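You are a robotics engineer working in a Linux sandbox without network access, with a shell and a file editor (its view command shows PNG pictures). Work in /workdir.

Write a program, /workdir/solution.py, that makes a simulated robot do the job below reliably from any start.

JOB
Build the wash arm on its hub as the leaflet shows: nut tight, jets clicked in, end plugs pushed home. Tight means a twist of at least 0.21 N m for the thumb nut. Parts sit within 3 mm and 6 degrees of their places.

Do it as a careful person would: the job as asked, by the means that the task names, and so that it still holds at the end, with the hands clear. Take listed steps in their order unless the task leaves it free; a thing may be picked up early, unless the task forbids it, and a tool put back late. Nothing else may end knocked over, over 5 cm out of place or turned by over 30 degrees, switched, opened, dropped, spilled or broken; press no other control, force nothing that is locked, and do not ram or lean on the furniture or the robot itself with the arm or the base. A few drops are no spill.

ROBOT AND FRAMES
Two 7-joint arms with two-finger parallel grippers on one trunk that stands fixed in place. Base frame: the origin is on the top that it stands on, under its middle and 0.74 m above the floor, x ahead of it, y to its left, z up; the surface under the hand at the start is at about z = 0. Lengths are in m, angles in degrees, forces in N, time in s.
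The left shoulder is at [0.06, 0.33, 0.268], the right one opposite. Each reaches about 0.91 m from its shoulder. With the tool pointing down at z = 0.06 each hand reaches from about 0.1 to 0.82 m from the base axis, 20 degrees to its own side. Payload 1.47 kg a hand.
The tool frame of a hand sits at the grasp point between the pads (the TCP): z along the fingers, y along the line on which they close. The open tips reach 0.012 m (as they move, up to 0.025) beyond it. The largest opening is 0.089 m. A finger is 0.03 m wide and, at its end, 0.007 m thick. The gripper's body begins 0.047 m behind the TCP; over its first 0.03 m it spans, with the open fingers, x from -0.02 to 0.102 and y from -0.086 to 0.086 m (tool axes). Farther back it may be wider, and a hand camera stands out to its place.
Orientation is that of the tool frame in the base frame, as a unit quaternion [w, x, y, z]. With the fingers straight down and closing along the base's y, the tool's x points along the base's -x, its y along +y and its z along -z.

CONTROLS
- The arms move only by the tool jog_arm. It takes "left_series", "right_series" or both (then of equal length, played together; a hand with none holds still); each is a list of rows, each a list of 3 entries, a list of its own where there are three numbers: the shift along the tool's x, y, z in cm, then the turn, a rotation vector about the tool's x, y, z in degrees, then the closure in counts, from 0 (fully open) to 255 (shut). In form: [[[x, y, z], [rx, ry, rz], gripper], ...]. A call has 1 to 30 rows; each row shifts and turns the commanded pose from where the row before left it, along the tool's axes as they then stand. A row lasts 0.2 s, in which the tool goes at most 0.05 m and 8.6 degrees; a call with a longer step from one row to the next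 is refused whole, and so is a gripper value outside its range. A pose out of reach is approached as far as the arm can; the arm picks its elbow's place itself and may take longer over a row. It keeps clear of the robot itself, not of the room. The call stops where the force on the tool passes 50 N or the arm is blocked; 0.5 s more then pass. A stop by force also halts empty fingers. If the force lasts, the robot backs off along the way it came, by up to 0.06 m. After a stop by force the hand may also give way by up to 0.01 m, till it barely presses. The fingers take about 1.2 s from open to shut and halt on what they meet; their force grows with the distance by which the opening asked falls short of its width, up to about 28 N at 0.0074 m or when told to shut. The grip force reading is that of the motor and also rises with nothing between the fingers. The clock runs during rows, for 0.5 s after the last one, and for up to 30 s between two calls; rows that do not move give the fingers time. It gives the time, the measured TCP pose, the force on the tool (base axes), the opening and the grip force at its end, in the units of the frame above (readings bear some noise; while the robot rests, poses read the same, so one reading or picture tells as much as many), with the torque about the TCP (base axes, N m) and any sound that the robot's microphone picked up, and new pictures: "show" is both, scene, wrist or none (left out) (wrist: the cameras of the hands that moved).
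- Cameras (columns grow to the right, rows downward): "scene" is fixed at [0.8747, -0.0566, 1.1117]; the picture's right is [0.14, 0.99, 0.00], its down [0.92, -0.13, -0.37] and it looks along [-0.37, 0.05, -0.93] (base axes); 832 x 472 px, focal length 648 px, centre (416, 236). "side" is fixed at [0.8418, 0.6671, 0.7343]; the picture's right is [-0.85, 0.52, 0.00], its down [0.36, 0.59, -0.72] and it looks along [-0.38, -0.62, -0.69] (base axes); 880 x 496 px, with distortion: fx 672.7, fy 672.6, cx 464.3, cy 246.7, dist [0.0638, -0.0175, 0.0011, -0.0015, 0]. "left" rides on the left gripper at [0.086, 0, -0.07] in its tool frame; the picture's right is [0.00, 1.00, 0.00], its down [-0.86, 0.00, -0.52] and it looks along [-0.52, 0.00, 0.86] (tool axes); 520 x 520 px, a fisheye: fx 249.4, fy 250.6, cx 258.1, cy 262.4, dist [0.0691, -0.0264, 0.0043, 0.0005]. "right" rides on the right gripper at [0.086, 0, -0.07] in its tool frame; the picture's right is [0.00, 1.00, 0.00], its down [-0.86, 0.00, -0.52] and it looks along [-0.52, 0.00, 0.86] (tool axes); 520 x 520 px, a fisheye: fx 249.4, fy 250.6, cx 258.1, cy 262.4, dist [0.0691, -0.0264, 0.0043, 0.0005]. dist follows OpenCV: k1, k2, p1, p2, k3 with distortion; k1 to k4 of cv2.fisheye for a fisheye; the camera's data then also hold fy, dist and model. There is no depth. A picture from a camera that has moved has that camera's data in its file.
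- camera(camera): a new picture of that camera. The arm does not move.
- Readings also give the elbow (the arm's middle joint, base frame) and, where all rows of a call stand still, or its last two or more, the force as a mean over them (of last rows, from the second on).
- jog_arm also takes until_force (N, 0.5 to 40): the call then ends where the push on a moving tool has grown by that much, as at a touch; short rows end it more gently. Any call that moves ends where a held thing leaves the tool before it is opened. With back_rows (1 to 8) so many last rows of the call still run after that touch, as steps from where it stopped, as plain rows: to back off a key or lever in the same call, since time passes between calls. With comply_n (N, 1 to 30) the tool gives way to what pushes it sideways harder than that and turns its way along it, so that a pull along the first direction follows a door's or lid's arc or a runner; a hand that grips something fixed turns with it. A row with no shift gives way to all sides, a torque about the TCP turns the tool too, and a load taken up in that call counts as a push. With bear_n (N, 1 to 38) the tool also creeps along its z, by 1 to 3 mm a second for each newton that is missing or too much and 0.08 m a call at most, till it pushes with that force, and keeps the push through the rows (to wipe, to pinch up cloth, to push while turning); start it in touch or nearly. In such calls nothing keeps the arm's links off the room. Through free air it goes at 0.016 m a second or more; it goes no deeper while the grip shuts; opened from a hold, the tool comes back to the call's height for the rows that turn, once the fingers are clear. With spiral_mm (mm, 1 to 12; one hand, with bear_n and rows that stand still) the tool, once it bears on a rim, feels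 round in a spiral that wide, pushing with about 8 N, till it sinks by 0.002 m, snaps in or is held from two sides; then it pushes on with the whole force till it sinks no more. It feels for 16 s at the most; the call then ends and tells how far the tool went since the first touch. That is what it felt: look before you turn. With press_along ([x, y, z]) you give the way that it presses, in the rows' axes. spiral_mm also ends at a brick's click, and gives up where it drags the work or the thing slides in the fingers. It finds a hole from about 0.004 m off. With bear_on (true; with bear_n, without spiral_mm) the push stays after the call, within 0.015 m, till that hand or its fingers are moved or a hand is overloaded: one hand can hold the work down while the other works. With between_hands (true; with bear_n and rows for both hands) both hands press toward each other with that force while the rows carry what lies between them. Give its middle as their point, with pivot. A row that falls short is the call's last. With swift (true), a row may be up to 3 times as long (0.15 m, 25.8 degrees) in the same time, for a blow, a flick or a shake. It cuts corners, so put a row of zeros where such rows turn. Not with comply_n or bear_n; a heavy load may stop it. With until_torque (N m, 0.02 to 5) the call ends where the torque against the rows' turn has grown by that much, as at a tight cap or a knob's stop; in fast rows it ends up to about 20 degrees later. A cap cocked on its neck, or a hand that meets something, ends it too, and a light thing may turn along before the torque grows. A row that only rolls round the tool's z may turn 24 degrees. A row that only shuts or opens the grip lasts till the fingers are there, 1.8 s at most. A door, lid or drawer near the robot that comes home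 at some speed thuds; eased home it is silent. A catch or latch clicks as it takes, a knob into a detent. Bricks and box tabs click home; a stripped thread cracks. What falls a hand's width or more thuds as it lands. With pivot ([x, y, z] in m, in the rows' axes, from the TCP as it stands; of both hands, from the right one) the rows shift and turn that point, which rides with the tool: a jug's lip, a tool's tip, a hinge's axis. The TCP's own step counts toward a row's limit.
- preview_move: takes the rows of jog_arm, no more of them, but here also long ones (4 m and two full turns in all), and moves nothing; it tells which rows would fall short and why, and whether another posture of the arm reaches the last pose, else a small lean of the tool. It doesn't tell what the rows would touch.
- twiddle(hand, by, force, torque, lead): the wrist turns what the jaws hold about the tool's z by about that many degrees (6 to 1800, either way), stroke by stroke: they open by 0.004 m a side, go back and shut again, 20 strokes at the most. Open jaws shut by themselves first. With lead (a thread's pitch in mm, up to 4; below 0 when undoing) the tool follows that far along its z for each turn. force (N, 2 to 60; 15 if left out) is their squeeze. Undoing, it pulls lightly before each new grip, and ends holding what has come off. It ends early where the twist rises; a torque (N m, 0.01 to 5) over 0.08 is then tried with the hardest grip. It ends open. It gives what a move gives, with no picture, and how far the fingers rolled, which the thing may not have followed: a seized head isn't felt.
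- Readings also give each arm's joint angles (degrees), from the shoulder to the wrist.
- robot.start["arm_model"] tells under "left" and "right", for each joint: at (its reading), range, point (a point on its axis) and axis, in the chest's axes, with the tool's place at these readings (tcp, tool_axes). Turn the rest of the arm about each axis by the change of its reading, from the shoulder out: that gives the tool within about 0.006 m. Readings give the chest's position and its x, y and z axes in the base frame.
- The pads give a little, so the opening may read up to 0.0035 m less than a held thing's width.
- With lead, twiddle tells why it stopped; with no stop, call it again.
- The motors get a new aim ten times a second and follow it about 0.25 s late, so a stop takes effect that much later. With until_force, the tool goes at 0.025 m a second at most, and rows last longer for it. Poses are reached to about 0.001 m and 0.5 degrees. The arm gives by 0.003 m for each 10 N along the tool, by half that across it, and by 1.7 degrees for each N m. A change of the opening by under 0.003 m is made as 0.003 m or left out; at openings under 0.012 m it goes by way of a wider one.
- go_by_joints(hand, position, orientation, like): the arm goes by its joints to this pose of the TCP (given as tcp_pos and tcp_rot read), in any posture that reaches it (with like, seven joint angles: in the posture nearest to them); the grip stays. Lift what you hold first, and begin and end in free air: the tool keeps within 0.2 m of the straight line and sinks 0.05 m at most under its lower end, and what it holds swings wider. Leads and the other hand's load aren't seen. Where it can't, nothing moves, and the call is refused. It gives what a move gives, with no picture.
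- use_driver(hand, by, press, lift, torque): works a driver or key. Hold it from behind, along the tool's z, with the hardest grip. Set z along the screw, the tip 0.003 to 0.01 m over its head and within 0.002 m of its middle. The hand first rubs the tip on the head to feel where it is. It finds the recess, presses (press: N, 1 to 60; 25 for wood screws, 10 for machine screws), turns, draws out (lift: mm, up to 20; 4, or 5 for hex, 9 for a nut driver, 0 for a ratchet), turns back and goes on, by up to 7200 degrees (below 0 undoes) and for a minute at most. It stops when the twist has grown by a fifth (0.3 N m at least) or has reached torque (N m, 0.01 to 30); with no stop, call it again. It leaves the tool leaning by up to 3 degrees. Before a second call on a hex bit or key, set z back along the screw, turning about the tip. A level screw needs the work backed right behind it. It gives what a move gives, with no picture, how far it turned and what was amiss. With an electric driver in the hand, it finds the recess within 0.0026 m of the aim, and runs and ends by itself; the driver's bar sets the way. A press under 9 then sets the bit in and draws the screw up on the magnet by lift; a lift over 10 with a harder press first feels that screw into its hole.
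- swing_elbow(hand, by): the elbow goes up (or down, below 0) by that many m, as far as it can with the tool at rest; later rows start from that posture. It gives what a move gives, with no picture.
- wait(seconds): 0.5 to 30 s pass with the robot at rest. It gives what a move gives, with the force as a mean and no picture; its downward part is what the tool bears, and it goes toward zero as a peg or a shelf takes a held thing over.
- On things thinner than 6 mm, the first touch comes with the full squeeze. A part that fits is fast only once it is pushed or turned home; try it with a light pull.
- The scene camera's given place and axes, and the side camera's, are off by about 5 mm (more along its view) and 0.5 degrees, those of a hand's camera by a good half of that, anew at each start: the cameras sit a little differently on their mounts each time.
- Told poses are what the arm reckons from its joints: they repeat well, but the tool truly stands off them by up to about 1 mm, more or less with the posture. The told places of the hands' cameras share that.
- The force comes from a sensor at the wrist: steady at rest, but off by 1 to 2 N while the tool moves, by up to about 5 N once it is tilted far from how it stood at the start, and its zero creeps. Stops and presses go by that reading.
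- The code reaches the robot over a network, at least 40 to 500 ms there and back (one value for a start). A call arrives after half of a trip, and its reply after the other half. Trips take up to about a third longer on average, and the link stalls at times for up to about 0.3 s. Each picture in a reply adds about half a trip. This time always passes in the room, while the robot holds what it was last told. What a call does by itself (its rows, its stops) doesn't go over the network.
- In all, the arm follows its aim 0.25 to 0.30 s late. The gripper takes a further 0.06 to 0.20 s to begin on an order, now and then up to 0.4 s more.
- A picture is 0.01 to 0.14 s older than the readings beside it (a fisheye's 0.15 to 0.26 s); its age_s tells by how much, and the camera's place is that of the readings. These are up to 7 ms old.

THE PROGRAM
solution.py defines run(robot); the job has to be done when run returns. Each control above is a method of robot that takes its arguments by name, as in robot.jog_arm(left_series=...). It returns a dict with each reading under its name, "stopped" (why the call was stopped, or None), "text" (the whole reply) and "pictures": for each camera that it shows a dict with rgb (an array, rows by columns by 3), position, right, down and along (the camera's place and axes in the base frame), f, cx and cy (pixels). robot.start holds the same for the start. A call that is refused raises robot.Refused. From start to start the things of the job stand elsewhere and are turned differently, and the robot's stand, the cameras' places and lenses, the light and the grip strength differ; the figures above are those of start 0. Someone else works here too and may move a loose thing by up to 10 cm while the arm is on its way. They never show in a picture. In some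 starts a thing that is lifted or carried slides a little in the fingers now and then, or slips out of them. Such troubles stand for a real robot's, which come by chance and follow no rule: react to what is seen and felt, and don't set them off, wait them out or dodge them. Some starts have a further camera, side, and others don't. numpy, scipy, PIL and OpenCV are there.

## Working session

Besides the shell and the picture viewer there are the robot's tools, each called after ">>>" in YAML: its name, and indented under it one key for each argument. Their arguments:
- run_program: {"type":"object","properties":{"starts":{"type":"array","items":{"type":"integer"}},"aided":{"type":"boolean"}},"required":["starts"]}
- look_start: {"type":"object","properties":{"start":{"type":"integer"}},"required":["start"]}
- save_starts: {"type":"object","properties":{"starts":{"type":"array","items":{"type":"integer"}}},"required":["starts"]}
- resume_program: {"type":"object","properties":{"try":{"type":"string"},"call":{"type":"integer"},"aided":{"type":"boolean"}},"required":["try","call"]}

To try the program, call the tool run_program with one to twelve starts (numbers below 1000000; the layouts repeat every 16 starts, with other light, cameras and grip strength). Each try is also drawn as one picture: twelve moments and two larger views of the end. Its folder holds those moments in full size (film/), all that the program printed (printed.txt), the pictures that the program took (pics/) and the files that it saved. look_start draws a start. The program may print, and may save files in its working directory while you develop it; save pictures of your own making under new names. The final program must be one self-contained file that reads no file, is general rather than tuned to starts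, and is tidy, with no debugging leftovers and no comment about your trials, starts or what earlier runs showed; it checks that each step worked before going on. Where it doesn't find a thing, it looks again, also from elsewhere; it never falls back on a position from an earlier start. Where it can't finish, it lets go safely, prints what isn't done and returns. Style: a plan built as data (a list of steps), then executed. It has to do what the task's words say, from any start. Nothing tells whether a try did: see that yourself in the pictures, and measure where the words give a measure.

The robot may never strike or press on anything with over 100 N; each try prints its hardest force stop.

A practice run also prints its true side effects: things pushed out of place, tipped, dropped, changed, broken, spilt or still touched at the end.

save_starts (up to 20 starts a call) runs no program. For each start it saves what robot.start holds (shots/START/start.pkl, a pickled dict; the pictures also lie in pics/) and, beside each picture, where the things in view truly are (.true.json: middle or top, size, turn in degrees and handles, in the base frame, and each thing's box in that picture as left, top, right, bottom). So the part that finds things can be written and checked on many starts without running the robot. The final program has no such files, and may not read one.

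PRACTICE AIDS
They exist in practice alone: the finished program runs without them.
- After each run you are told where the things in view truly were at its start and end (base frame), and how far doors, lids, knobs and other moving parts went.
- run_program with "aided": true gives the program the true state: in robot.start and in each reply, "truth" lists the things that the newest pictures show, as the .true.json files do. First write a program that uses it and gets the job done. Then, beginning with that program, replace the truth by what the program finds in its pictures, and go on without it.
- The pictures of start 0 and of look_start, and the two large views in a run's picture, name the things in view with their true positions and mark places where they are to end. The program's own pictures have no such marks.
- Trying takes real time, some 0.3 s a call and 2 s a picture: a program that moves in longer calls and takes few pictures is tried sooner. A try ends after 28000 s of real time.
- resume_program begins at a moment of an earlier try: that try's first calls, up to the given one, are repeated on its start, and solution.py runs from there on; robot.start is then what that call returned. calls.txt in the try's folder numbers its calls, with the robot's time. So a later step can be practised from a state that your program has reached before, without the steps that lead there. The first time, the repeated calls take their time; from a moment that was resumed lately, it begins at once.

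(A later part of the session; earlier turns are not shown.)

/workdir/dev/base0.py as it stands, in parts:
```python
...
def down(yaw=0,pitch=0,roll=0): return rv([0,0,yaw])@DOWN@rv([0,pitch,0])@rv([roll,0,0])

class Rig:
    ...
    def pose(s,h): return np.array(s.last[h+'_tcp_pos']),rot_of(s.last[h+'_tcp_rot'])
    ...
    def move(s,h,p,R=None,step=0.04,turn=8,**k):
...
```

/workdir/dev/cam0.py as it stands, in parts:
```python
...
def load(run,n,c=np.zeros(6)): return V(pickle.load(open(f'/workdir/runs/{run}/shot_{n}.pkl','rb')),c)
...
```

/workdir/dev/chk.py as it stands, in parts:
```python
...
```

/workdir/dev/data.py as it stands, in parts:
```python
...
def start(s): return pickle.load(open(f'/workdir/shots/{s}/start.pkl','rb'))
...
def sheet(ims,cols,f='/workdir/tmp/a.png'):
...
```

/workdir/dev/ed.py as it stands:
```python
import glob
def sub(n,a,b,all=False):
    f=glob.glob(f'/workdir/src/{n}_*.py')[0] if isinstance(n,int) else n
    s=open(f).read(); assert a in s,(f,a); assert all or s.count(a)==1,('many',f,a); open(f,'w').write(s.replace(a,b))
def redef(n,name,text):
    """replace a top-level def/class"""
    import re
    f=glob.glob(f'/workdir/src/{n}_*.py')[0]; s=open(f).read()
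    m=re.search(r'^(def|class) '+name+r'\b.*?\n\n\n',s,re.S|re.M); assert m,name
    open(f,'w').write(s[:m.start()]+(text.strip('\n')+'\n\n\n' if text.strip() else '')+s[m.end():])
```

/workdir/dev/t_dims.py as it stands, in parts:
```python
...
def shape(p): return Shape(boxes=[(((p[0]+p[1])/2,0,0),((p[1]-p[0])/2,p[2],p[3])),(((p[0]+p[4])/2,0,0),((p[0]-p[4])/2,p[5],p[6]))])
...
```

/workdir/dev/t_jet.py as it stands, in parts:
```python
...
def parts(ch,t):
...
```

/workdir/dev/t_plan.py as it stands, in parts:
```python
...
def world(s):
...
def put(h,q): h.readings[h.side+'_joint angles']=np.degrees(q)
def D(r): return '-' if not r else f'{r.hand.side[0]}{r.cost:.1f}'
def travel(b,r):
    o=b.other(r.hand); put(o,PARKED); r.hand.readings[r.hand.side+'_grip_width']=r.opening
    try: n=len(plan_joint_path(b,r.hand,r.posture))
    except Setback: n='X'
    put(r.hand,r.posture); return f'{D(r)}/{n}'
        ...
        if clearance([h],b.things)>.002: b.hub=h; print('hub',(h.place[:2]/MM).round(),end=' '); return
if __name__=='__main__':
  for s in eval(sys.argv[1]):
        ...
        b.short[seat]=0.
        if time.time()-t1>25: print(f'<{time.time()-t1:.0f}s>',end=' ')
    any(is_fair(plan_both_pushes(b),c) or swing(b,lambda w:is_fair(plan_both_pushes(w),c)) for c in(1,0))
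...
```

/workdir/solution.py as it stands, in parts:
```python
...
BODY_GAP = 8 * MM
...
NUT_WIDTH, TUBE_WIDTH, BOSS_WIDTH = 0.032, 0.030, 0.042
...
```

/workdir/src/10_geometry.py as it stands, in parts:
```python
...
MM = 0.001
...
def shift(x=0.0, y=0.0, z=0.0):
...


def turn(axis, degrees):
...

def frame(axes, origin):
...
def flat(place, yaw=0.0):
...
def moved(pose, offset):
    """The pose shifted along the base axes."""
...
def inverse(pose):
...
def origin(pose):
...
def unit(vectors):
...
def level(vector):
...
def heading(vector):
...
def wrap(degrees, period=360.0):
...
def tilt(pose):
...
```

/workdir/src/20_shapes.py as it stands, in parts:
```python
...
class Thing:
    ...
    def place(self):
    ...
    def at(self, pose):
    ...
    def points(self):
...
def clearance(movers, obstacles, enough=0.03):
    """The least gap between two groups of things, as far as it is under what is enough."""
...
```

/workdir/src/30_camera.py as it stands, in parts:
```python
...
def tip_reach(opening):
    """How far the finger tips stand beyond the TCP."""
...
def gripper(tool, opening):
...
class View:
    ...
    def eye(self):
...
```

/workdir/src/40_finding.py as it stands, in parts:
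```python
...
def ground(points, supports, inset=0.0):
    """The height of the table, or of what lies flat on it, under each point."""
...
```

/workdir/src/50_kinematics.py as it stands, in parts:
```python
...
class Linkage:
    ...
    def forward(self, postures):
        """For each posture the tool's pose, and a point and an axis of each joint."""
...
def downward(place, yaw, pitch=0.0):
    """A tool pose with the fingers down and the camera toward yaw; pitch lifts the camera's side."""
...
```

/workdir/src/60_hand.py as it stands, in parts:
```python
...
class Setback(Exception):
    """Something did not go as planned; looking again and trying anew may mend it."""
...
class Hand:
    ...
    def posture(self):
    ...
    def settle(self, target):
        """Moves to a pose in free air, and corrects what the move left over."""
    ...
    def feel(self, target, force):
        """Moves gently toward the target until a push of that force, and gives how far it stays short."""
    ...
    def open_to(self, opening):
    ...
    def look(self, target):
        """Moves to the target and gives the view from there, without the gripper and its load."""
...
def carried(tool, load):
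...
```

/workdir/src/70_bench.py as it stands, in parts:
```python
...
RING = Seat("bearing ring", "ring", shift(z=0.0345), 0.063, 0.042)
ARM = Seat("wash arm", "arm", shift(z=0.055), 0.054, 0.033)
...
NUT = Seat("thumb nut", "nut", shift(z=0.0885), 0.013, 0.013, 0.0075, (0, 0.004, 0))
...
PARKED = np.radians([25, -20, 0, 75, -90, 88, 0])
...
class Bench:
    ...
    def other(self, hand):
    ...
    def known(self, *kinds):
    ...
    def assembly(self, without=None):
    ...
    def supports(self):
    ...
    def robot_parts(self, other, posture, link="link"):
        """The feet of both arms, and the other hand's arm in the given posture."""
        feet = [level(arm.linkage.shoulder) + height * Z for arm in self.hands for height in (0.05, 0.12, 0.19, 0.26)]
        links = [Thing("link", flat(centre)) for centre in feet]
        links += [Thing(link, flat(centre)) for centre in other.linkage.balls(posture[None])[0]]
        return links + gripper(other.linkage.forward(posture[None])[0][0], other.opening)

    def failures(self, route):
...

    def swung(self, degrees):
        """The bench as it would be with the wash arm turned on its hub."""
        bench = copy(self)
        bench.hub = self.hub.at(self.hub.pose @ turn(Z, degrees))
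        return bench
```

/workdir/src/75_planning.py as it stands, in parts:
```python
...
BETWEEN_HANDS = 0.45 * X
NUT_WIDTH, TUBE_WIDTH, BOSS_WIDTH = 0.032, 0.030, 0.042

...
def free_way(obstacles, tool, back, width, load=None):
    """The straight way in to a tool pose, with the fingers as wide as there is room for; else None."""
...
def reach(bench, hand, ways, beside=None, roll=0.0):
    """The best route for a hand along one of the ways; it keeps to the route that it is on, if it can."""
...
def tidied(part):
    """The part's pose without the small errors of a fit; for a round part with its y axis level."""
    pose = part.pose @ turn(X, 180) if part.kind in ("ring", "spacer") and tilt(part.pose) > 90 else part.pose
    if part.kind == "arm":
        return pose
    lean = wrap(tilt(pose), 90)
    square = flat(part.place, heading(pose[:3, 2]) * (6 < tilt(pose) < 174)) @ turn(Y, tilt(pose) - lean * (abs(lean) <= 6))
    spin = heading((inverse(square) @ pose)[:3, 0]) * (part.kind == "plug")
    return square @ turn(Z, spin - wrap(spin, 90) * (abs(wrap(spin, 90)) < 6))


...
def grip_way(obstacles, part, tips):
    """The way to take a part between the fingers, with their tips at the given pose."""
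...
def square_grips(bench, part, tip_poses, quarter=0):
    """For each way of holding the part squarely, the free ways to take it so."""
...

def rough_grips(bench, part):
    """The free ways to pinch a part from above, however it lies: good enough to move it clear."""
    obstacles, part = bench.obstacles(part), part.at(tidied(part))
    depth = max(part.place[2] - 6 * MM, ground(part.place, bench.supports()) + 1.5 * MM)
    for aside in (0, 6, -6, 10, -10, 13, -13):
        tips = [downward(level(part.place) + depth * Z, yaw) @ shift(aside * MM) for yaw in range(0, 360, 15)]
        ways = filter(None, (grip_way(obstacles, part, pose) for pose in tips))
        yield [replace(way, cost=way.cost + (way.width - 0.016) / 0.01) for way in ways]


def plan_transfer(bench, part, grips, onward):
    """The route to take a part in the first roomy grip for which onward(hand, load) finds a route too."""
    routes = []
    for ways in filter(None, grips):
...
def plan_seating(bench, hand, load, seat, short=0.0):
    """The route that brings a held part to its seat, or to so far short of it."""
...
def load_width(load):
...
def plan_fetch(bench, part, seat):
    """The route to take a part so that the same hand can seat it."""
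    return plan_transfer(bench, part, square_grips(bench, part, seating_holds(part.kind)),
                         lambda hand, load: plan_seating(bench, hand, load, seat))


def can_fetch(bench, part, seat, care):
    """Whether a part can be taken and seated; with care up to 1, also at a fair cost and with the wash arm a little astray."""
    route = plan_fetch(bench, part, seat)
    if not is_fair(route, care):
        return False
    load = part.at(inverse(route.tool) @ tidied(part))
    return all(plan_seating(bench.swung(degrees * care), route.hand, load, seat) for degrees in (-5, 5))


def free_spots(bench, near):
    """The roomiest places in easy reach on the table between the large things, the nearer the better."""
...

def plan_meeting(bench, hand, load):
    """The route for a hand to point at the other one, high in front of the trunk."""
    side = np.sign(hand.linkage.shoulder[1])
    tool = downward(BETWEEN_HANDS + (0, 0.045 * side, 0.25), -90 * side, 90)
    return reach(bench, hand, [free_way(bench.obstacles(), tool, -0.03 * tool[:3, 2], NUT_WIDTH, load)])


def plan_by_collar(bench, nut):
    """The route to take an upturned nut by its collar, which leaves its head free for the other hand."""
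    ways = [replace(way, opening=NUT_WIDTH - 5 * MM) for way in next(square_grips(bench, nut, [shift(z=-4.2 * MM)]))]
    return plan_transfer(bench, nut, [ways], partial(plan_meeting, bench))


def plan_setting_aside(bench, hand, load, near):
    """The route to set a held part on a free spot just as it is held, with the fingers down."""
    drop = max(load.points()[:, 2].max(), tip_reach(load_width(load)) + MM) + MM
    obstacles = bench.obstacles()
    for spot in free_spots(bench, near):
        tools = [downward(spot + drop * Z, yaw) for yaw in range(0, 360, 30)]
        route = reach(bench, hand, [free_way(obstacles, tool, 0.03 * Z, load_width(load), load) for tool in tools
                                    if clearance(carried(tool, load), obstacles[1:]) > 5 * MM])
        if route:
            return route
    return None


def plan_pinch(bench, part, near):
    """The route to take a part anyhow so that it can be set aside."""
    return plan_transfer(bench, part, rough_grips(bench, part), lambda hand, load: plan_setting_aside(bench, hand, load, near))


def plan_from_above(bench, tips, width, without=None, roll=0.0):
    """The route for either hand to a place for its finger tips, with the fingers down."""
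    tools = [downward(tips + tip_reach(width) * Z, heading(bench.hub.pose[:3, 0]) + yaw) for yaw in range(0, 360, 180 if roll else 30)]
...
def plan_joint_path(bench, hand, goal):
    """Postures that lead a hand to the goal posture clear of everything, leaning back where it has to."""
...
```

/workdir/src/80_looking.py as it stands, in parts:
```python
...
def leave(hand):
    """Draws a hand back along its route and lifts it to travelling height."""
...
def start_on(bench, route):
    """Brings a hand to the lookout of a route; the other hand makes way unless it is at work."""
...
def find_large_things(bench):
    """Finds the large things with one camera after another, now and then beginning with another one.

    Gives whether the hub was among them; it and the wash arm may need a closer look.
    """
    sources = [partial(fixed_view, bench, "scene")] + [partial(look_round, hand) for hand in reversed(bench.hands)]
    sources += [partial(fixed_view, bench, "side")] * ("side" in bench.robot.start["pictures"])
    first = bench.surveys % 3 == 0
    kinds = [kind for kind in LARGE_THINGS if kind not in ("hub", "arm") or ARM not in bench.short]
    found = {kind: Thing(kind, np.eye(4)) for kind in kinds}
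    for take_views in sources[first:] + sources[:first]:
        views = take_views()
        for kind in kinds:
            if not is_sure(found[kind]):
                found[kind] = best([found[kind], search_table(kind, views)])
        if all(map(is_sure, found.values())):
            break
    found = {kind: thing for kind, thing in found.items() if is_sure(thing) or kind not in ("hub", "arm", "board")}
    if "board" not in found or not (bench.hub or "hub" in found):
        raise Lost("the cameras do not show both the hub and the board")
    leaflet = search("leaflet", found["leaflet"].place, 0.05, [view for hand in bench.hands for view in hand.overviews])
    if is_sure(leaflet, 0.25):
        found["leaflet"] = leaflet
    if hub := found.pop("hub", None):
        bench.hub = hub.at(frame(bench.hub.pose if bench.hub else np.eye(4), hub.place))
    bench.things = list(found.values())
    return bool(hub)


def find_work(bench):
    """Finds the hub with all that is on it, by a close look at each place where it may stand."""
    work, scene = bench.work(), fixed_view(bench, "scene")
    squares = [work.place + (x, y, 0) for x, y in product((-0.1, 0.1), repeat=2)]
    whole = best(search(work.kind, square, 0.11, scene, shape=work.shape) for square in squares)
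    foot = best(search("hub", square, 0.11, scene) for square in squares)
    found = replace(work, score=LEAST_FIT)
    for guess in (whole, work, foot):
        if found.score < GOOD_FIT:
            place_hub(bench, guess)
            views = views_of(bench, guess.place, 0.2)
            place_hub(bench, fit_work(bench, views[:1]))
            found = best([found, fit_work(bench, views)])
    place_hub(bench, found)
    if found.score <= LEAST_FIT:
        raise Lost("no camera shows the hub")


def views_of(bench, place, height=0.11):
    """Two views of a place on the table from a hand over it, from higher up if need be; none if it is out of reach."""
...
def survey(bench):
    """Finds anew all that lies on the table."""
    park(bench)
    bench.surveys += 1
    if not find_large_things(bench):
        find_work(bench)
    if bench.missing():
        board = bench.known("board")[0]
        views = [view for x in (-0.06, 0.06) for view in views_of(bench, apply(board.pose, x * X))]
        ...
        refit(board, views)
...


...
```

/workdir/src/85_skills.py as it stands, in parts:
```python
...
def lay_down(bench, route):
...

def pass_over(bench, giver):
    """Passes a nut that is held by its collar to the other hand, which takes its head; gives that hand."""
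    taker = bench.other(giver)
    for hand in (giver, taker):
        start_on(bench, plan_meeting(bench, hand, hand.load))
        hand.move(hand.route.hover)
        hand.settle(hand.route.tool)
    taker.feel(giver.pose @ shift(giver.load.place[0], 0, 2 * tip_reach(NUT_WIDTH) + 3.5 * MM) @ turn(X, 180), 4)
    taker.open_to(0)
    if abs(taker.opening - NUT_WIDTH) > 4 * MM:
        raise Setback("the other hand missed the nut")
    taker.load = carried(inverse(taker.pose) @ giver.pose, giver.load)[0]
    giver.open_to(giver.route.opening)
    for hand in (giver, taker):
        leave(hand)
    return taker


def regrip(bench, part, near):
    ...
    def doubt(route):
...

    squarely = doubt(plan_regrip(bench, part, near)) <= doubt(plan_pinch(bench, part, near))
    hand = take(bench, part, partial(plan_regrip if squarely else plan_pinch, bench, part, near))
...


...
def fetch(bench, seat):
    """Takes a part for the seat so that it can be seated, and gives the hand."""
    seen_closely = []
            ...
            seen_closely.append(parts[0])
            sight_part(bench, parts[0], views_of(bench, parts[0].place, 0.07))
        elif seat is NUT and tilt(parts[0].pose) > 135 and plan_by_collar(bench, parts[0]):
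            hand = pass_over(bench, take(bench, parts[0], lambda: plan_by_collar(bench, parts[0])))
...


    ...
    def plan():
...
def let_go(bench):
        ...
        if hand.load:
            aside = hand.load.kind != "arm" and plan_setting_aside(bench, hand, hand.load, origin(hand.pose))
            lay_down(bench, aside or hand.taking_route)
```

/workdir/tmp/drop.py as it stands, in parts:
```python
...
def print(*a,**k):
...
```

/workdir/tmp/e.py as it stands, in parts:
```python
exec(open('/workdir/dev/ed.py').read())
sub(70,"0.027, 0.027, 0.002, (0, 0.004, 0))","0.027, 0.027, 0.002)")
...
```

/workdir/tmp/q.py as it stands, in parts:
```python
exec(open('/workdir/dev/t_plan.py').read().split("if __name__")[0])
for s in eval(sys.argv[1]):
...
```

```bash
cd /workdir && cat > tmp/ed1.py <<'EOF'
exec(open('dev/ed.py').read())
# ---- bench
sub(70,'''        return links + gripper(other.linkage.forward(posture[None])[0][0], other.opening)
''','''        tool = other.linkage.forward(posture[None])[0][0]
        return links + gripper(tool, other.opening) + carried(tool, other.load)
''')
sub(70,'''    def swung(self, degrees):''','''    def without(self, part):
        """The bench as it would be with a loose part taken away."""
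        bench = copy(self)
        bench.things = [thing for thing in self.things if thing is not part]
        return bench

    def swung(self, degrees):''')
# ---- planning
sub(75,'NUT_WIDTH, TUBE_WIDTH, BOSS_WIDTH = 0.032, 0.030, 0.042','NUT_WIDTH, COLLAR_WIDTH, TUBE_WIDTH, BOSS_WIDTH = 0.032, 0.018, 0.030, 0.042\nTOPPLING_LEAN = 50')
sub(75,'''    if part.kind == "arm":
        return pose
''','''    if part.kind == "arm":
        roll = wrap(heading(pose[2, 2:0:-1]), 90)
        return pose @ turn(X, -roll * (abs(roll) > 10))
''')
redef(75,'rough_grips','''
def rough_grips(bench, part):
    """The free ways to pinch a part from above, however it lies: good enough to move it clear."""
    obstacles, part = bench.obstacles(part), part.at(tidied(part))
    depth = max(part.place[2] - 6 * MM, ground(part.place, bench.supports()) + 1.5 * MM)
    bed, yaws, asides = flat(level(part.place) + depth * Z), range(0, 360, 15), (6, 10, 13)
    if part.kind == "arm":
        bed = frame(min((part.pose @ turn(X, roll) for roll in range(0, 360, 90)), key=tilt), origin(bed))
        yaws, asides = (0, 180), (10, 40, 60)
    for aside in (0, *(sign * aside for aside in asides for sign in (1, -1))):
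        ways = filter(None, (grip_way(obstacles, part, bed @ downward(np.zeros(3), yaw) @ shift(aside * MM)) for yaw in yaws))
        yield [replace(way, cost=way.cost + (way.width - 0.016) / 0.01 + abs(aside) // 20) for way in ways]
''')
sub(75,'lambda hand, load: plan_seating(bench, hand, load, seat))','lambda hand, load: plan_seating(bench.without(part), hand, load, seat))')
sub(75,'plan_seating(bench.swung(degrees * care), route.hand, load, seat)','plan_seating(bench.without(part).swung(degrees * care), route.hand, load, seat)')
redef(75,'plan_meeting','''
def plan_meeting(bench, hand, load, width):
    """The route for a hand to point at the other one, high in front of the trunk."""
    side = np.sign(hand.linkage.shoulder[1])
    tool = downward(BETWEEN_HANDS + (0, 0.048 * side, 0.3), -90 * side, 90)
    return reach(bench, hand, [free_way(bench.obstacles(), tool, -0.03 * tool[:3, 2], width, load)])
''')
redef(75,'plan_by_collar','''
def plan_by_collar(bench, part):
    """The route to take an upturned nut or wash arm by its lower end, which leaves the top free for the other hand."""
    ways = next(square_grips(bench, part, [shift(z=-4.2 * MM)]))
    if part.kind == "nut":
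        ways = [replace(way, opening=COLLAR_WIDTH + 9 * MM) for way in ways]
    return plan_transfer(bench, part, [ways], lambda hand, load: plan_meeting(bench, hand, load, load_width(load)))
''')
redef(75,'plan_setting_aside','''
def plan_setting_aside(bench, hand, load, near):
    """The route to set a held part on a free spot just as it is held, with the fingers down.

    A wash arm that is held on its side is leant so far that it settles with its holes up.
    """
    width, obstacles = load_width(load), bench.obstacles()
    lean = turn(X, -TOPPLING_LEAN * round(load.pose[1, 2]) * (load.kind == "arm"))
    lying = downward(np.zeros(3), 0) @ lean
    fingers, *body = gripper(lying, width + 14 * MM)
    height = max(gap - thing.points()[:, 2].min() for gap, things in ((MM, carried(lying, load)), (2 * MM, [fingers]), (BODY_GAP + MM, body))
                 for thing in things)
    for spot in free_spots(bench, near):
        tools = [downward(spot + height * Z, yaw) @ lean for yaw in range(0, 360, 15 if load.kind == "arm" else 30)]
        route = reach(bench, hand, [free_way(obstacles, tool, -0.035 * tool[:3, 2], width, load) for tool in tools
                                    if clearance(carried(tool, load), obstacles[1:]) > 5 * MM])
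        if route:
            return route
    return None
''')
sub(75,'''    return plan_transfer(bench, part, rough_grips(bench, part), lambda hand, load: plan_setting_aside(bench, hand, load, near))''',
'''    cleared = bench.without(part) if part.kind == "arm" else bench
    return plan_transfer(bench, part, rough_grips(bench, part), lambda hand, load: plan_setting_aside(cleared, hand, load, near))''')
# ---- skills
redef(85,'pass_over','''
def pass_over(bench, giver):
    """Passes a part that is held by its lower end to the other hand, which takes its top; gives that hand."""
    taker, width = bench.other(giver), load_width(giver.load)
    for hand in (giver, taker):
        start_on(bench, plan_meeting(bench, hand, hand.load, width))
        hand.move(hand.route.hover)
        hand.settle(hand.route.tool)
    taker.feel(giver.pose @ shift(giver.load.place[0], 0, 2 * tip_reach(width) + 3.5 * MM) @ turn(X, 180), 4)
    taker.open_to(0)
    if abs(taker.opening - width) > 4 * MM:
        raise Setback(f"the other hand missed the {giver.load.kind}")
    taker.load, taker.taking_route = carried(inverse(taker.pose) @ giver.pose, giver.load)[0], None
    giver.open_to(giver.route.opening)
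    for hand in (giver, taker):
        leave(hand)
    return taker
''')
sub(85,'''    squarely = doubt(plan_regrip''','''    squarely = part.kind != "arm" and doubt(plan_regrip''')
sub(85,'views_of(bench, parts[0].place, 0.07))','views_of(bench, parts[0].place, max(0.07, parts[0].shape.radius)))')
sub(85,'elif seat is NUT and tilt(parts[0].pose) > 135','elif seat in (ARM, NUT) and tilt(parts[0].pose) > 135')
sub(85,'''            aside = hand.load.kind != "arm" and plan_setting_aside(bench, hand, hand.load, origin(hand.pose))
            lay_down(bench, aside or hand.taking_route)
''','''            lay_down(bench, plan_setting_aside(bench, hand, hand.load, origin(hand.pose)) or hand.taking_route)
''')
# ---- survey
sub(80,'''    Gives whether the hub was among them; it and the wash arm may need a closer look.
''','''    Gives what looks most like the bare hub, if anything does.
''')
sub(80,'''    if hub := found.pop("hub", None):
        bench.hub = hub.at(frame(bench.hub.pose if bench.hub else np.eye(4), hub.place))
    bench.things = list(found.values())
    return bool(hub)
''','''    bench.things = [thing for thing in found.values() if thing.kind != "hub"]
    return found.get("hub")
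''')
sub(80,'def find_work(bench):','def find_work(bench, likeness):')
sub(80,'for guess in (whole, work, foot):','for guess in filter(None, (whole, work, foot, likeness)):')
sub(80,'''    if not find_large_things(bench):
        find_work(bench)
''','''    hub = find_large_things(bench)
    if bench.hub:
        find_work(bench, hub)
    else:
        bench.hub = hub.at(flat(hub.place))
''')
EOF
python3 tmp/ed1.py && python3 dev/chk.py; grep -n "def downward" -A6 src/*.py; sed -n '/^def gripper/,/^def calibrate/p' src/30_camera.py | head -50
```

```text
lines 2376 longest 144
src/50_kinematics.py:83:def downward(place, yaw, pitch=0.0):
src/50_kinematics.py-84-    """A tool pose with the fingers down and the camera toward yaw; pitch lifts the camera's side."""
src/50_kinematics.py-85-    return flat(place, yaw) @ turn(X, 180) @ turn(Y, pitch)
src/50_kinematics.py-86-
src/50_kinematics.py-87-
def gripper_shapes(opening_mm):
    """The fingers with their links and the palm, and the rest of the hand with its camera."""
    def block(lower, upper):
        return np.add(lower, upper) / 2, np.abs(np.subtract(upper, lower)) / 2

    half, tip = opening_mm / 2, tip_reach(opening_mm * MM) / MM
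    finger = [((-15, half, tip - 36), (15, half + 7.5, tip)), ((-12, half, tip - 36), (12, half + 14.5, tip - 7)),
              ((-12, half, tip - 56), (12, half + 22, tip - 34)), ((-15, half / 3, -60), (15, half + 42, tip - 50))]
    front = [np.multiply(corners, (1, side, 1)) for corners in finger for side in (-1, 1)]
    front.append(((-22, -52, -77), (22, 52, -47)))
    back = [((-34, -52, -150), (34, 52, -77)), ((-40, -50, -280), (40, 56, -150)), ((-54, -18, -127), (-28, 18, -83)),
            ((30, -10, -125), (90, 10, -85)), ((76, -18, -100), (116, 18, -62))]
    return (Shape(boxes=[block(*corners) for corners in front], spacing=4),
            Shape(boxes=[block(*corners) for corners in back], spacing=12))


def gripper(tool, opening):
    return [Thing("gripper", tool, shape=shape) for shape in gripper_shapes(round(opening / MM))]


def ramp(value, start, end):
    return np.clip((value - start) / (end - start), 0, 1)


def sample(image, pixels):
    """The image's values at a two-dimensional array of pixel positions."""
    pixels = pixels.astype(np.float32)
    return cv2.remap(image, pixels[..., 0], pixels[..., 1], cv2.INTER_LINEAR)


# Each rule takes how red and how blue a pixel is beside green, how grey it is, and how light.
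USUAL_CAST = (0.04, -0.09)
COLOURS = {
    "red jet": lambda red, blue, grey, light: ramp(red + 0.5 * blue, 0.2, 0.5),
    "blue jet": lambda red, blue, grey, light: ramp(blue - 0.4 * red, 0.15, 0.45),
    "board": lambda red, blue, grey, light: ramp(-red, 0.08, 0.25) * ramp(blue, 0.1, 0),
    "plug": lambda red, blue, grey, light: grey * ramp(light, -0.1, -0.6),
    **dict.fromkeys(("spacer", "rest"), lambda red, blue, grey, light: ramp(-blue, 0.35, 0.6) * ramp(red, -0.35, -0.15)),
    "tray": lambda red, blue, grey, light: np.maximum(grey * ramp(light, -0.5, 0), ramp(blue, 0.1, 0.3)),
    **dict.fromkeys(("ring", "leaflet"), lambda red, blue, grey, light: grey * ramp(light, -0.25, 0.15)),
    **dict.fromkeys(("nut", "hub", "arm", "bare arm", "rotor"), lambda red, blue, grey, light: grey),
}


class View:
    """A picture with the pose and lens of its camera."""

    def __init__(self, picture, pose=None):
        told = frame(np.array([picture["right"], picture["down"], picture["along"]]).T, picture["position"])
        self.pose = told if pose is None else pose
```

```bash
cd /workdir && cat > tmp/ed2.py <<'EOF'
exec(open('dev/ed.py').read())
redef(75,'plan_setting_aside','''
def plan_setting_aside(bench, hand, load, near):
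    """The route to set a held part on a free spot just as it is held, with the fingers down.

    A wash arm that is held on its side is leant so far that it settles with its holes up.
    """
    width, obstacles = load_width(load), bench.obstacles()
    leant = downward(np.zeros(3), 0) @ turn(X, -TOPPLING_LEAN * round(load.pose[1, 2]) * (load.kind == "arm"))
    fingers, part = (-thing.points()[:, 2].min() for thing in gripper(leant, width)[:1] + carried(leant, load))
    height = max(part, fingers + MM + 0.01 * abs(leant[2, 1])) + MM
    for spot in free_spots(bench, near):
        tools = [flat(spot + height * Z, yaw) @ leant for yaw in range(0, 360, 15)]
        route = reach(bench, hand, [free_way(obstacles, tool, -0.035 * tool[:3, 2], width, load) for tool in tools
                                    if clearance(carried(tool, load), obstacles[1:]) > 5 * MM])
        if route:
            return route
    return None
''')
EOF
python3 tmp/ed2.py && cat > dev/t_drop.py <<'EOF'
"""real fetch() of a wash arm that lies anywhere, any way up, with planning-only skills.  t_drop.py SEED SECS LAYOUTS"""
src=open('/workdir/dev/t_plan.py').read().split("def travel")[0]; exec(src)
np.set_printoptions(precision=0,suppress=True)
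LOG=[]
def goto(b,r):
    if not r: raise Setback('no hand')
    h=r.hand
    if not b.other(h).route: put(b.other(h),PARKED)
    if not h.load: h.readings[h.side+'_grip_width']=r.opening
    plan_joint_path(b,h,r.posture); put(h,r.posture); return h
def take(b,p,plan):
    r=plan(); h=goto(b,r)
    h.taking_route=r; h.readings[h.side+'_grip_width']=r.width; b.things.remove(p); h.load=p.at(inverse(r.tool)@tidied(p)); LOG.append(D(r)+f'@{h.load.place[0]/MM:.0f}'); return h
def lay_down(b,r):
    if not r: raise Setback('no lay')
    h=goto(b,r); p=carried(r.tool,h.load)[0]; h.load=None; t=tilt(p.pose)
    yaw=heading(p.pose[:3,0]); p.pose=flat(level(p.place)+.016*Z+(t>30)*(t<60)*.015*unit(level(-r.tool[:3,2])),yaw)@turn(X,180*(t>135))
    b.things.append(p); LOG.append(f'{D(r)}>{p.place[:2]/MM}t{t:.0f}')
def pass_over(b,g):
    t=b.other(g); w=load_width(g.load)
    for h in(g,t):
        r=plan_meeting(b,h,h.load,w); goto(b,r); h.route=r; put(h,r.end_posture); LOG.append('M'+D(r))
    tp=g.route.tool@shift(g.load.place[0],0,2*tip_reach(w)+3.5*MM)@turn(X,180)
    t.load=carried(inverse(tp)@g.route.tool,g.load)[0]; g.load=None; g.route=t.route=None; t.readings[t.side+'_grip_width']=w
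    return t
def sight_part(*a): pass
def views_of(*a): return []
def trial(b,seat):
    LOG.clear()
    for _ in range(2):
        try:
            h=fetch(b,seat); r=plan_seating(b,h,h.load,seat,2*MM); goto(b,r); LOG.append('S'+D(r)); return True
        except Setback as e:
            LOG.append(f'[{e}]')
            if any(h.load for h in b.hands): return False
    return False
if __name__=='__main__':
  rng=np.random.default_rng(int(sys.argv[1])); T0=time.time(); n=0
  while time.time()-T0<float(sys.argv[2]):
    s=rng.choice(eval(sys.argv[3])); b=world(s); b.things.remove(b.known('ring')[0]); b.short[RING]=0
    p=b.known('arm')[0]; roll=rng.choice([0,90,-90,180])
    at=level(b.hub.place+rng.uniform(0,.8)*(p.place-b.hub.place)+rng.normal(size=3)*.06)
    q=p.at(flat(at,rng.uniform(0,360))@turn(X,roll)); O=[t for t in b.things if t is not p]+b.assembly()
    q.pose=moved(q.pose,(.0015-q.points()[:,2].min())*Z)
    for k in range(20):
        if clearance([q],O,.2)>.0005: break
        q.pose=moved(q.pose,MM*Z)
    else: continue
    if at[0]<.25: continue
    p.pose=moved(q.pose,-.0012*Z); n+=1; t1=time.time()
    msg=f'{s} r{roll} {p.place/MM} h{heading(p.pose[:3,0]):.0f} hub{b.hub.place[:2]/MM}:'
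    state=pickle.dumps((s,[(t.kind,t.pose) for t in b.things]))
    ok=trial(b,ARM)
    if not ok: open(f'/workdir/tmp/dropped_{sys.argv[1]}_{n}.pkl','wb').write(state)
    print(n,'ok  ' if ok else 'FAIL',msg,*LOG,f'{time.time()-t1:.0f}s',flush=True)
EOF
export OMP_NUM_THREADS=1 OPENBLAS_NUM_THREADS=1
(python3 dev/t_drop.py 1 200 'range(16)' > tmp/d1.txt 2>&1 &) ; python3 dev/t_drop.py 2 200 'range(16)' > tmp/d2.txt 2>&1; sleep 20; cat tmp/d1.txt tmp/d2.txt | cut -c1-200
```

```text
1 ok   7 r-90 [ 439. -276.   31.] h152 hub[462.  73.]: r3.0@0 r1.1>[519. -56.]t40 l0.8@0 Sl0.1 5s
2 ok   4 r180 [545. -56.  26.] h-166 hub[535.  21.]: l2.2@0 Ml1.4 Mr1.4 Sr0.6 3s
3 ok   13 r90 [ 389. -724.   31.] h145 hub[ 418. -581.]: r2.4@0 r0.3>[ 469. -445.]t40 r0.5@0 Sr0.3 4s
4 ok   14 r0 [ 442. -133.   26.] h-7 hub[425. -48.]: l0.8@0 Sl0.1 5s
5 FAIL 11 r180 [ 435. -763.   25.] h-11 hub[ 433. -567.]: r1.8@0 Mr1.0 Ml1.4 [no lay] 1s
6 ok   3 r-90 [ 394. -583.   27.] h-89 hub[ 442. -502.]: r3.0@0 r1.2>[ 355. -642.]t40 r1.2@0 Sr0.2 4s
7 ok   0 r0 [ 547. -266.   21.] h-71 hub[425. -94.]: r0.9@0 Sr0.2 4s
8 ok   7 r0 [ 479. -208.   25.] h174 hub[462.  73.]: r1.0@0 Sr0.3 4s
9 ok   5 r180 [ 545. -170.   21.] h-29 hub[451. -71.]: r1.9@0 Mr1.4 Ml1.4 Sl0.6 2s
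10 FAIL 15 r180 [ 432. -649.   25.] h76 hub[ 403. -489.]: r1.8@0 Mr1.5 Ml1.4 [no lay] 1s
11 ok   9 r0 [ 469. -308.   25.] h155 hub[496. -73.]: r0.9@0 Sr0.4 6s
12 ok   14 r180 [ 506. -141.   20.] h71 hub[425. -48.]: l1.9@-0 Ml1.0 Mr1.5 Sr0.5 3s
13 ok   2 r-90 [ 539. -200.   31.] h164 hub[ 539. -129.]: r3.7@0 r0.6>[438. -19.]t40 r0.7@0 Sr0.4 7s
14 ok   3 r-90 [ 379. -891.   25.] h132 hub[ 442. -502.]: r3.2@0 r0.4>[ 360. -691.]t40 r0.5@0 Sr0.2 4s
15 ok   2 r0 [ 572. -224.   20.] h-152 hub[ 539. -129.]: r1.2@-0 Sr0.3 8s
16 ok   2 r180 [ 548. -308.   20.] h-30 hub[ 539. -129.]: r2.1@0 Mr1.5 Ml1.4 Sl0.6 3s
17 ok   15 r-90 [ 367. -671.   21.] h48 hub[ 403. -489.]: r3.3@0 r0.3>[ 467. -590.]t40 r0.7@0 Sr0.3 2s
18 ok   14 r-90 [ 450. -268.   30.] h54 hub[425. -48.]: r3.2@0 r0.6>[530.  52.]t40 r0.8@0 Sr0.1 4s
19 ok   1 r180 [ 493. -239.   25.] h141 hub[515. -67.]: r1.8@0 Mr1.5 Ml1.4 Sl0.5 3s
20 ok   15 r0 [ 465. -813.   25.] h-110 hub[ 403. -489.]: r1.0@-0 Sr0.3 2s
21 FAIL 10 r180 [ 452. -578.   26.] h-179 hub[ 484. -496.]: r1.8@0 Mr1.0 Ml1.4 [no lay] 1s
22 ok   0 r0 [ 516. -243.   20.] h159 hub[425. -94.]: r0.9@0 Sr0.4 3s
23 ok   11 r0 [ 459. -836.   25.] h-54 hub[ 433. -567.]: r0.9@0 Sr0.3 5s
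24 ok   3 r-90 [ 475. -827.   30.] h10 hub[ 442. -502.]: r3.1@0 r0.8>[ 356. -667.]t40 r1.2@0 Sr0.2 4s
25 ok   4 r90 [ 510. -236.   31.] h-166 hub[535.  21.]: r2.9@0 r2.5>[430. 124.]t40 l0.9@0 Sl0.2 5s
26 ok   8 r180 [ 472. -243.   25.] h-117 hub[493. -96.]: r2.0@0 Mr1.0 Ml1.4 Sl0.6 2s
27 ok   11 r-90 [ 430. -672.   30.] h69 hub[ 433. -567.]: r3.1@0 r0.4>[ 350. -692.]t40 r0.6@0 Sr0.3 4s
28 ok   10 r-90 [ 408. -572.   39.] h-118 hub[ 484. -496.]: r2.9@0 r1.2>[ 349. -572.]t40 r0.9@0 Sr0.4 3s
29 FAIL 10 r180 [ 435. -784.   25.] h34 hub[ 484. -496.]: r1.9@0 Mr1.0 Ml1.4 [no lay] 1s
30 ok   8 r-90 [ 551. -269.   31.] h56 hub[493. -96.]: r2.6@0 r0.2>[ 431. -270.]t40 r0.8@0 Sr0.3 4s
31 ok   14 r180 [ 432. -183.   25.] h33 hub[425. -48.]: l1.9@0 Ml1.6 Mr1.5 Sr0.5 3s
32 ok   8 r180 [ 437. -283.   20.] h122 hub[493. -96.]: r2.0@0 Mr1.5 Ml1.4 Sl0.6 2s
33 ok   7 r180 [406. -26.  32.] h42 hub[462.  73.]: r1.9@0 Mr1.2 Ml1.5 Sl0.6 3s
34 ok   2 r0 [ 586. -233.   20.] h12 hub[ 539. -129.]: r1.1@0 Sr0.3 8s
35 ok   9 r180 [ 443. -230.   35.] h59 hub[496. -73.]: r2.0@0 Mr1.0 Ml1.4 Sl0.5 3s
36 ok   12 r90 [ 432. -179.   21.] h20 hub[432. -50.]: r2.6@0 r0.3>[ 512. -159.]t40 r0.6@0 Sr0.3 3s
37 ok   8 r90 [ 599. -236.   21.] h-19 hub[493. -96.]: r2.6@0 r0.5>[538.  44.]t40 r0.5@0 Sr0.1 4s
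38 ok   7 r-90 [ 398. -142.   25.] h50 hub[462.  73.]: r3.3@-0 r0.9>[398. -42.]t40 l0.9@0 Sl0.3 5s
39 FAIL 10 r180 [ 384. -413.   16.] h17 hub[ 484. -496.]: r2.1@0 Mr1.0 Ml1.4 [no lay] 1s
40 ok   2 r90 [ 599. -307.   25.] h-61 hub[ 539. -129.]: r2.8@0 r0.4>[459.  -7.]t40 r0.7@0 Sr0.3 5s
41 ok   12 r0 [ 513. -131.   16.] h-172 hub[432. -50.]: l0.9@-0 Sl0.3 2s
42 ok   11 r90 [ 486. -596.   31.] h-67 hub[ 433. -567.]: r2.3@0 r0.3>[ 486. -415.]t40 r0.7@0 Sr0.2 5s
43 ok   2 r180 [ 573. -213.   26.] h-132 hub[ 539. -129.]: r2.2@0 Mr1.2 Ml1.4 Sl0.6 3s
44 ok   15 r90 [ 488. -719.   31.] h154 hub[ 403. -489.]: r2.3@0 r0.4>[ 468. -600.]t40 r0.8@0 Sr0.4 2s
45 ok   15 r0 [ 431. -634.   25.] h-20 hub[ 403. -489.]: r1.0@0 Sr0.4 2s
46 ok   9 r180 [ 410. -272.   20.] h-139 hub[496. -73.]: r2.1@0 Mr1.0 Ml1.4 Sl0.5 3s
47 ok   14 r90 [485. -80.  31.] h103 hub[425. -48.]: l2.9@0 l0.7>[525.  59.]t40 l0.5@0 Sl0.1 5s
48 ok   0 r180 [ 516. -304.   20.] h78 hub[425. -94.]: r1.9@0 Mr1.0 Ml1.4 Sl0.5 2s
49 ok   10 r-90 [ 552. -564.   25.] h-98 hub[ 484. -496.]: r2.8@0 r1.1>[ 353. -565.]t40 r1.0@0 Sr0.3 3s
50 ok   6 r180 [383.  45.  26.] h-105 hub[454.  -7.]: r1.9@0 Mr1.1 Ml1.5 Sl0.4 3s
51 ok   4 r90 [511. -94.  25.] h57 hub[535.  21.]: r2.9@0 r0.9>[431. 126.]t40 r0.5@0 Sr0.1 4s
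52 ok   2 r90 [ 595. -257.   25.] h-158 hub[ 539. -129.]: r2.5@0 r0.6>[475.   2.]t40 l0.9@0 Sl0.3 9s
53 ok   12 r180 [553. -95.  21.] h-160 hub[432. -50.]: l1.9@0 Ml1.5 Mr1.4 Sr0.5 2s
54 ok   9 r180 [ 538. -104.   26.] h-87 hub[496. -73.]: l2.7@0 Ml1.0 Mr1.4 Sr0.5 3s
55 ok   5 r90 [ 547. -186.   25.] h58 hub[451. -71.]: r2.4@0 r0.6>[ 447. -225.]t40 r0.8@-0 Sr0.5 3s
56 FAIL 11 r180 [ 543. -704.   16.] h98 hub[ 433. -567.]: r1.8@0 Mr1.4 Ml1.4 [no lay] 1s
57 ok   7 r-90 [ 414. -147.   30.] h35 hub[462.  73.]: r3.1@0 r0.5>[514. -48.]t40 r0.7@0 Sr0.2 4s
1 ok   13 r90 [ 393. -795.   30.] h-98 hub[ 418. -581.]: r2.4@0 r0.3>[ 434. -435.]t40 r0.7@0 Sr0.4 6s
2 ok   15 r0 [ 423. -535.   26.] h54 hub[ 403. -489.]: r1.4@-9 Sr0.5 2s
3 ok   11 r90 [ 472. -730.   30.] h-114 hub[ 433. -567.]: r2.4@0 r0.3>[ 353. -710.]t40 r0.5@0 Sr0.3 5s
4 ok   6 r90 [505. -39.  31.] h-81 hub[454.  -7.]: l2.9@0 l0.5>[525. 122.]t40 l0.9@0 Sl0.1 5s
5 ok   15 r90 [ 584. -802.   25.] h38 hub[ 403. -489.]: r3.0@0 r0.6>[ 484. -602.]t40 r0.7@0 Sr0.3 3s
6 ok   15 r0 [ 523. -652.   21.] h146 hub[ 403. -489.]: r0.9@0 Sr0.3 2s
7 ok   9 r-90 [ 401. -238.   25.] h-139 hub[496. -73.]: l3.4@0 l1.5>[420.  62.]t40 r0.9@0 Sr0.3 8s
8 ok   7 r90 [ 561. -188.   25.] h71 hub[462.  73.]: r3.4@0 r1.5>[521. -48.]t40 l0.8@0 Sl0.2 6s
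9 ok   15 r0 [ 404. -538.   26.] h36 hub[ 403. -489.]: r1.6@-9 Sr0.5 2s
10 ok   4 r90 [592. -88.  25.] h-90 hub[535.  21.]: l2.8@0 l0.4>[472. 153.]t40 l0.8@0 Sl0.1 4s
11 ok   0 r-90 [ 472. -313.   30.] h-112 hub[425. -94.]: r2.8@0 r1.4>[532.   6.]t40 l0.8@0 Sl0.2 5s
12 ok   4 r90 [543. -41.  31.] h2 hub[535.  21.]: r4.9@-40 r0.7>[481. 129.]t40 l0.8@0 Sl0.1 6s
13 ok   13 r0 [ 377. -678.   25.] h103 hub[ 418. -581.]: r0.9@0 Sr0.3 6s
14 FAIL 10 r180 [ 457. -556.   35.] h-83 hub[ 484. -496.]: r1.8@0 Mr1.5 Ml1.4 [no lay] 1s
15 FAIL 3 r180 [ 386. -416.   28.] h92 hub[ 442. -502.]: r2.1@0 Mr1.6 Ml1.4 [no lay] 1s
16 ok   1 r-90 [ 518. -127.   31.] h-163 hub[515. -67.]: l3.6@-10 l1.1>[468.  76.]t40 r0.9@0 Sr0.4 7s
17 ok   9 r180 [ 396. -204.   21.] h-159 hub[496. -73.]: l1.9@0 Ml1.6 Mr1.4 Sr0.5 3s
18 ok   1 r-90 [ 555. -146.   31.] h1 hub[515. -67.]: l2.7@0 l0.3>[475.  74.]t40 l0.4@0 Sl0.1 4s
19 ok   0 r180 [ 432. -238.   25.] h-65 hub[425. -94.]: l2.0@-0 Ml1.2 Mr1.4 Sr0.5 2s
20 ok   8 r0 [ 472. -235.   25.] h130 hub[493. -96.]: r1.0@0 Sr0.1 5s
21 ok   6 r-90 [401. -56.  35.] h-111 hub[454.  -7.]: l3.3@0 l1.6>[421. 143.]t40 l0.6@0 Sl0.2 4s
22 ok   4 r180 [567. -40.  26.] h-14 hub[535.  21.]: l1.8@0 Ml1.3 Mr1.4 Sr0.6 3s
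23 ok   13 r-90 [ 463. -763.   31.] h152 hub[ 418. -581.]: r2.6@0 r0.4>[ 463. -443.]t40 r0.6@0 Sr0.3 6s
24 ok   1 r90 [ 428. -306.   31.] h70 hub[515. -67.]: r2.9@0 r1.0>[ 529. -206.]t40 r0.7@0 Sr0.1 4s
25 ok   2 r0 [ 478. -303.   25.] h-98 hub[ 539. -129.]: r1.2@0 Sr0.4 8s
26 ok   8 r180 [ 537. -286.   25.] h-92 hub[493. -96.]: r1.9@0 Mr1.0 Ml1.4 Sl0.6 2s
27 ok   10 r-90 [ 361. -676.   21.] h-96 hub[ 484. -496.]: r2.7@0 r0.6>[ 361. -576.]t40 r0.6@0 Sr0.1 2s
28 ok   13 r90 [ 404. -539.   32.] h55 hub[ 418. -581.]: r2.6@-10 r0.7>[ 434. -436.]t40 r0.7@0 Sr0.3 6s
29 ok   8 r90 [ 595. -324.   21.] h88 hub[493. -96.]: r2.8@0 r1.1>[ 416. -304.]t40 r0.9@0 Sr0.3 3s
30 ok   8 r-90 [ 480. -163.   38.] h-128 hub[493. -96.]: l3.4@-0 l1.3>[480.  57.]t40 r0.9@0 Sr0.2 6s
31 ok   2 r0 [ 435. -302.   25.] h57 hub[ 539. -129.]: r1.2@0 Sr0.4 8s
32 ok   10 r0 [ 389. -669.   25.] h151 hub[ 484. -496.]: r0.9@0 Sr0.2 3s
33 ok   4 r90 [ 442. -177.   31.] h65 hub[535.  21.]: r3.0@0 r0.6>[442. 143.]t40 l0.9@0 Sl0.1 6s
34 ok   15 r-90 [ 369. -577.   37.] h131 hub[ 403. -489.]: r2.8@0 r0.2>[ 469. -596.]t40 r0.6@0 Sr0.2 2s
35 ok   7 r-90 [430. -50.  25.] h-59 hub[462.  73.]: l2.4@0 l0.5>[529. -50.]t40 r0.9@0 Sr0.4 5s
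36 ok   9 r90 [ 416. -291.   27.] h158 hub[496. -73.]: r3.1@0 r1.7>[436.  69.]t40 l0.8@0 Sl0.2 7s
37 ok   5 r0 [ 597. -355.   20.] h155 hub[451. -71.]: r0.9@0 Sr0.3 2s
38 ok   0 r90 [ 533. -420.   25.] h112 hub[425. -94.]: r3.4@0 r0.5>[533.  19.]t40 r0.7@0 Sr0.4 4s
39 ok   7 r180 [ 436. -106.   25.] h-143 hub[462.  73.]: r2.0@0 Mr1.1 Ml1.5 Sl0.6 2s
40 ok   15 r90 [ 416. -660.   31.] h-17 hub[ 403. -489.]: r2.3@0 r0.4>[ 476. -599.]t40 r0.6@0 Sr0.2 2s
41 ok   2 r90 [564. -49.  30.] h-83 hub[ 539. -129.]: r2.5@0 r0.8>[544.  31.]t40 l0.9@0 Sl0.3 9s
42 ok   8 r-90 [ 534. -374.   31.] h132 hub[493. -96.]: r2.6@0 r0.5>[ 415. -294.]t40 r0.9@0 Sr0.2 4s
43 FAIL 11 r180 [ 413. -751.   25.] h-47 hub[ 433. -567.]: r1.8@0 Mr1.2 Ml1.4 [no lay] 1s
44 ok   6 r90 [ 391. -178.   25.] h47 hub[454.  -7.]: l2.9@0 l1.5>[431. 143.]t40 l1.0@0 Sl0.2 4s
45 ok   13 r-90 [ 356. -711.   25.] h47 hub[ 418. -581.]: r2.7@-0 r0.3>[ 416. -430.]t40 r0.8@0 Sr0.3 5s
46 ok   4 r0 [609. -84.  16.] h-111 hub[535.  21.]: r1.1@0 Sr0.4 5s
47 ok   14 r90 [532. -57.  25.] h-127 hub[425. -48.]: l3.0@0 l0.5>[532.  44.]t40 l0.6@0 Sl0.2 5s
```

```bash
cd /workdir && python3 - <<'EOF'
exec(open('/workdir/dev/t_plan.py').read().split("def travel")[0])
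for s in (0,4,3,10,11,13,15):
    b=world(s); print(s,[origin(h.pose)[:2] for h in b.hands],[(t.kind[:4],t.place[:2]) for t in b.known('board','rest','tray','leaflet')])
ims=[cv2.resize(start(s)['pictures']['scene']['rgb'][...,::-1],(624,354)) for s in (3,10,11,15)]
sheet(ims,2)
EOF
```

```text
0 [array([0.36, 0.29]), array([ 0.39, -0.06])] [('leaf', array([ 0.2 , -0.03])), ('boar', array([0.48, 0.23])), ('rest', array([ 0.47, -0.35]))]
4 [array([0.35, 0.39]), array([0.46, 0.02])] [('boar', array([0.48, 0.33])), ('leaf', array([ 0.2 , -0.04])), ('rest', array([ 0.48, -0.25]))]
3 [array([ 0.39, -0.06]), array([ 0.38, -0.43])] [('boar', array([ 0.43, -0.22])), ('rest', array([ 0.46, -0.82])), ('tray', array([0.23, 0.05])), ('leaf', array([ 0.12, -0.67]))]
10 [array([ 0.38, -0.07]), array([ 0.37, -0.38])] [('boar', array([ 0.43, -0.22])), ('rest', array([ 0.43, -0.81])), ('leaf', array([ 0.13, -0.67])), ('tray', array([0.23, 0.05]))]
11 [array([ 0.49, -0.03]), array([ 0.38, -0.46])] [('boar', array([ 0.41, -0.23])), ('rest', array([ 0.44, -0.82])), ('leaf', array([ 0.12, -0.61])), ('tray', array([0.23, 0.05]))]
13 [array([ 0.32, -0.04]), array([ 0.37, -0.52])] [('tray', array([0.23, 0.05])), ('rest', array([ 0.43, -0.82])), ('leaf', array([ 0.13, -0.63])), ('boar', array([ 0.43, -0.22]))]
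15 [array([ 0.39, -0.05]), array([ 0.38, -0.51])] [('leaf', array([ 0.17, -0.64])), ('boar', array([ 0.43, -0.22])), ('rest', array([ 0.46, -0.83])), ('tray', array([0.23, 0.05]))]
```

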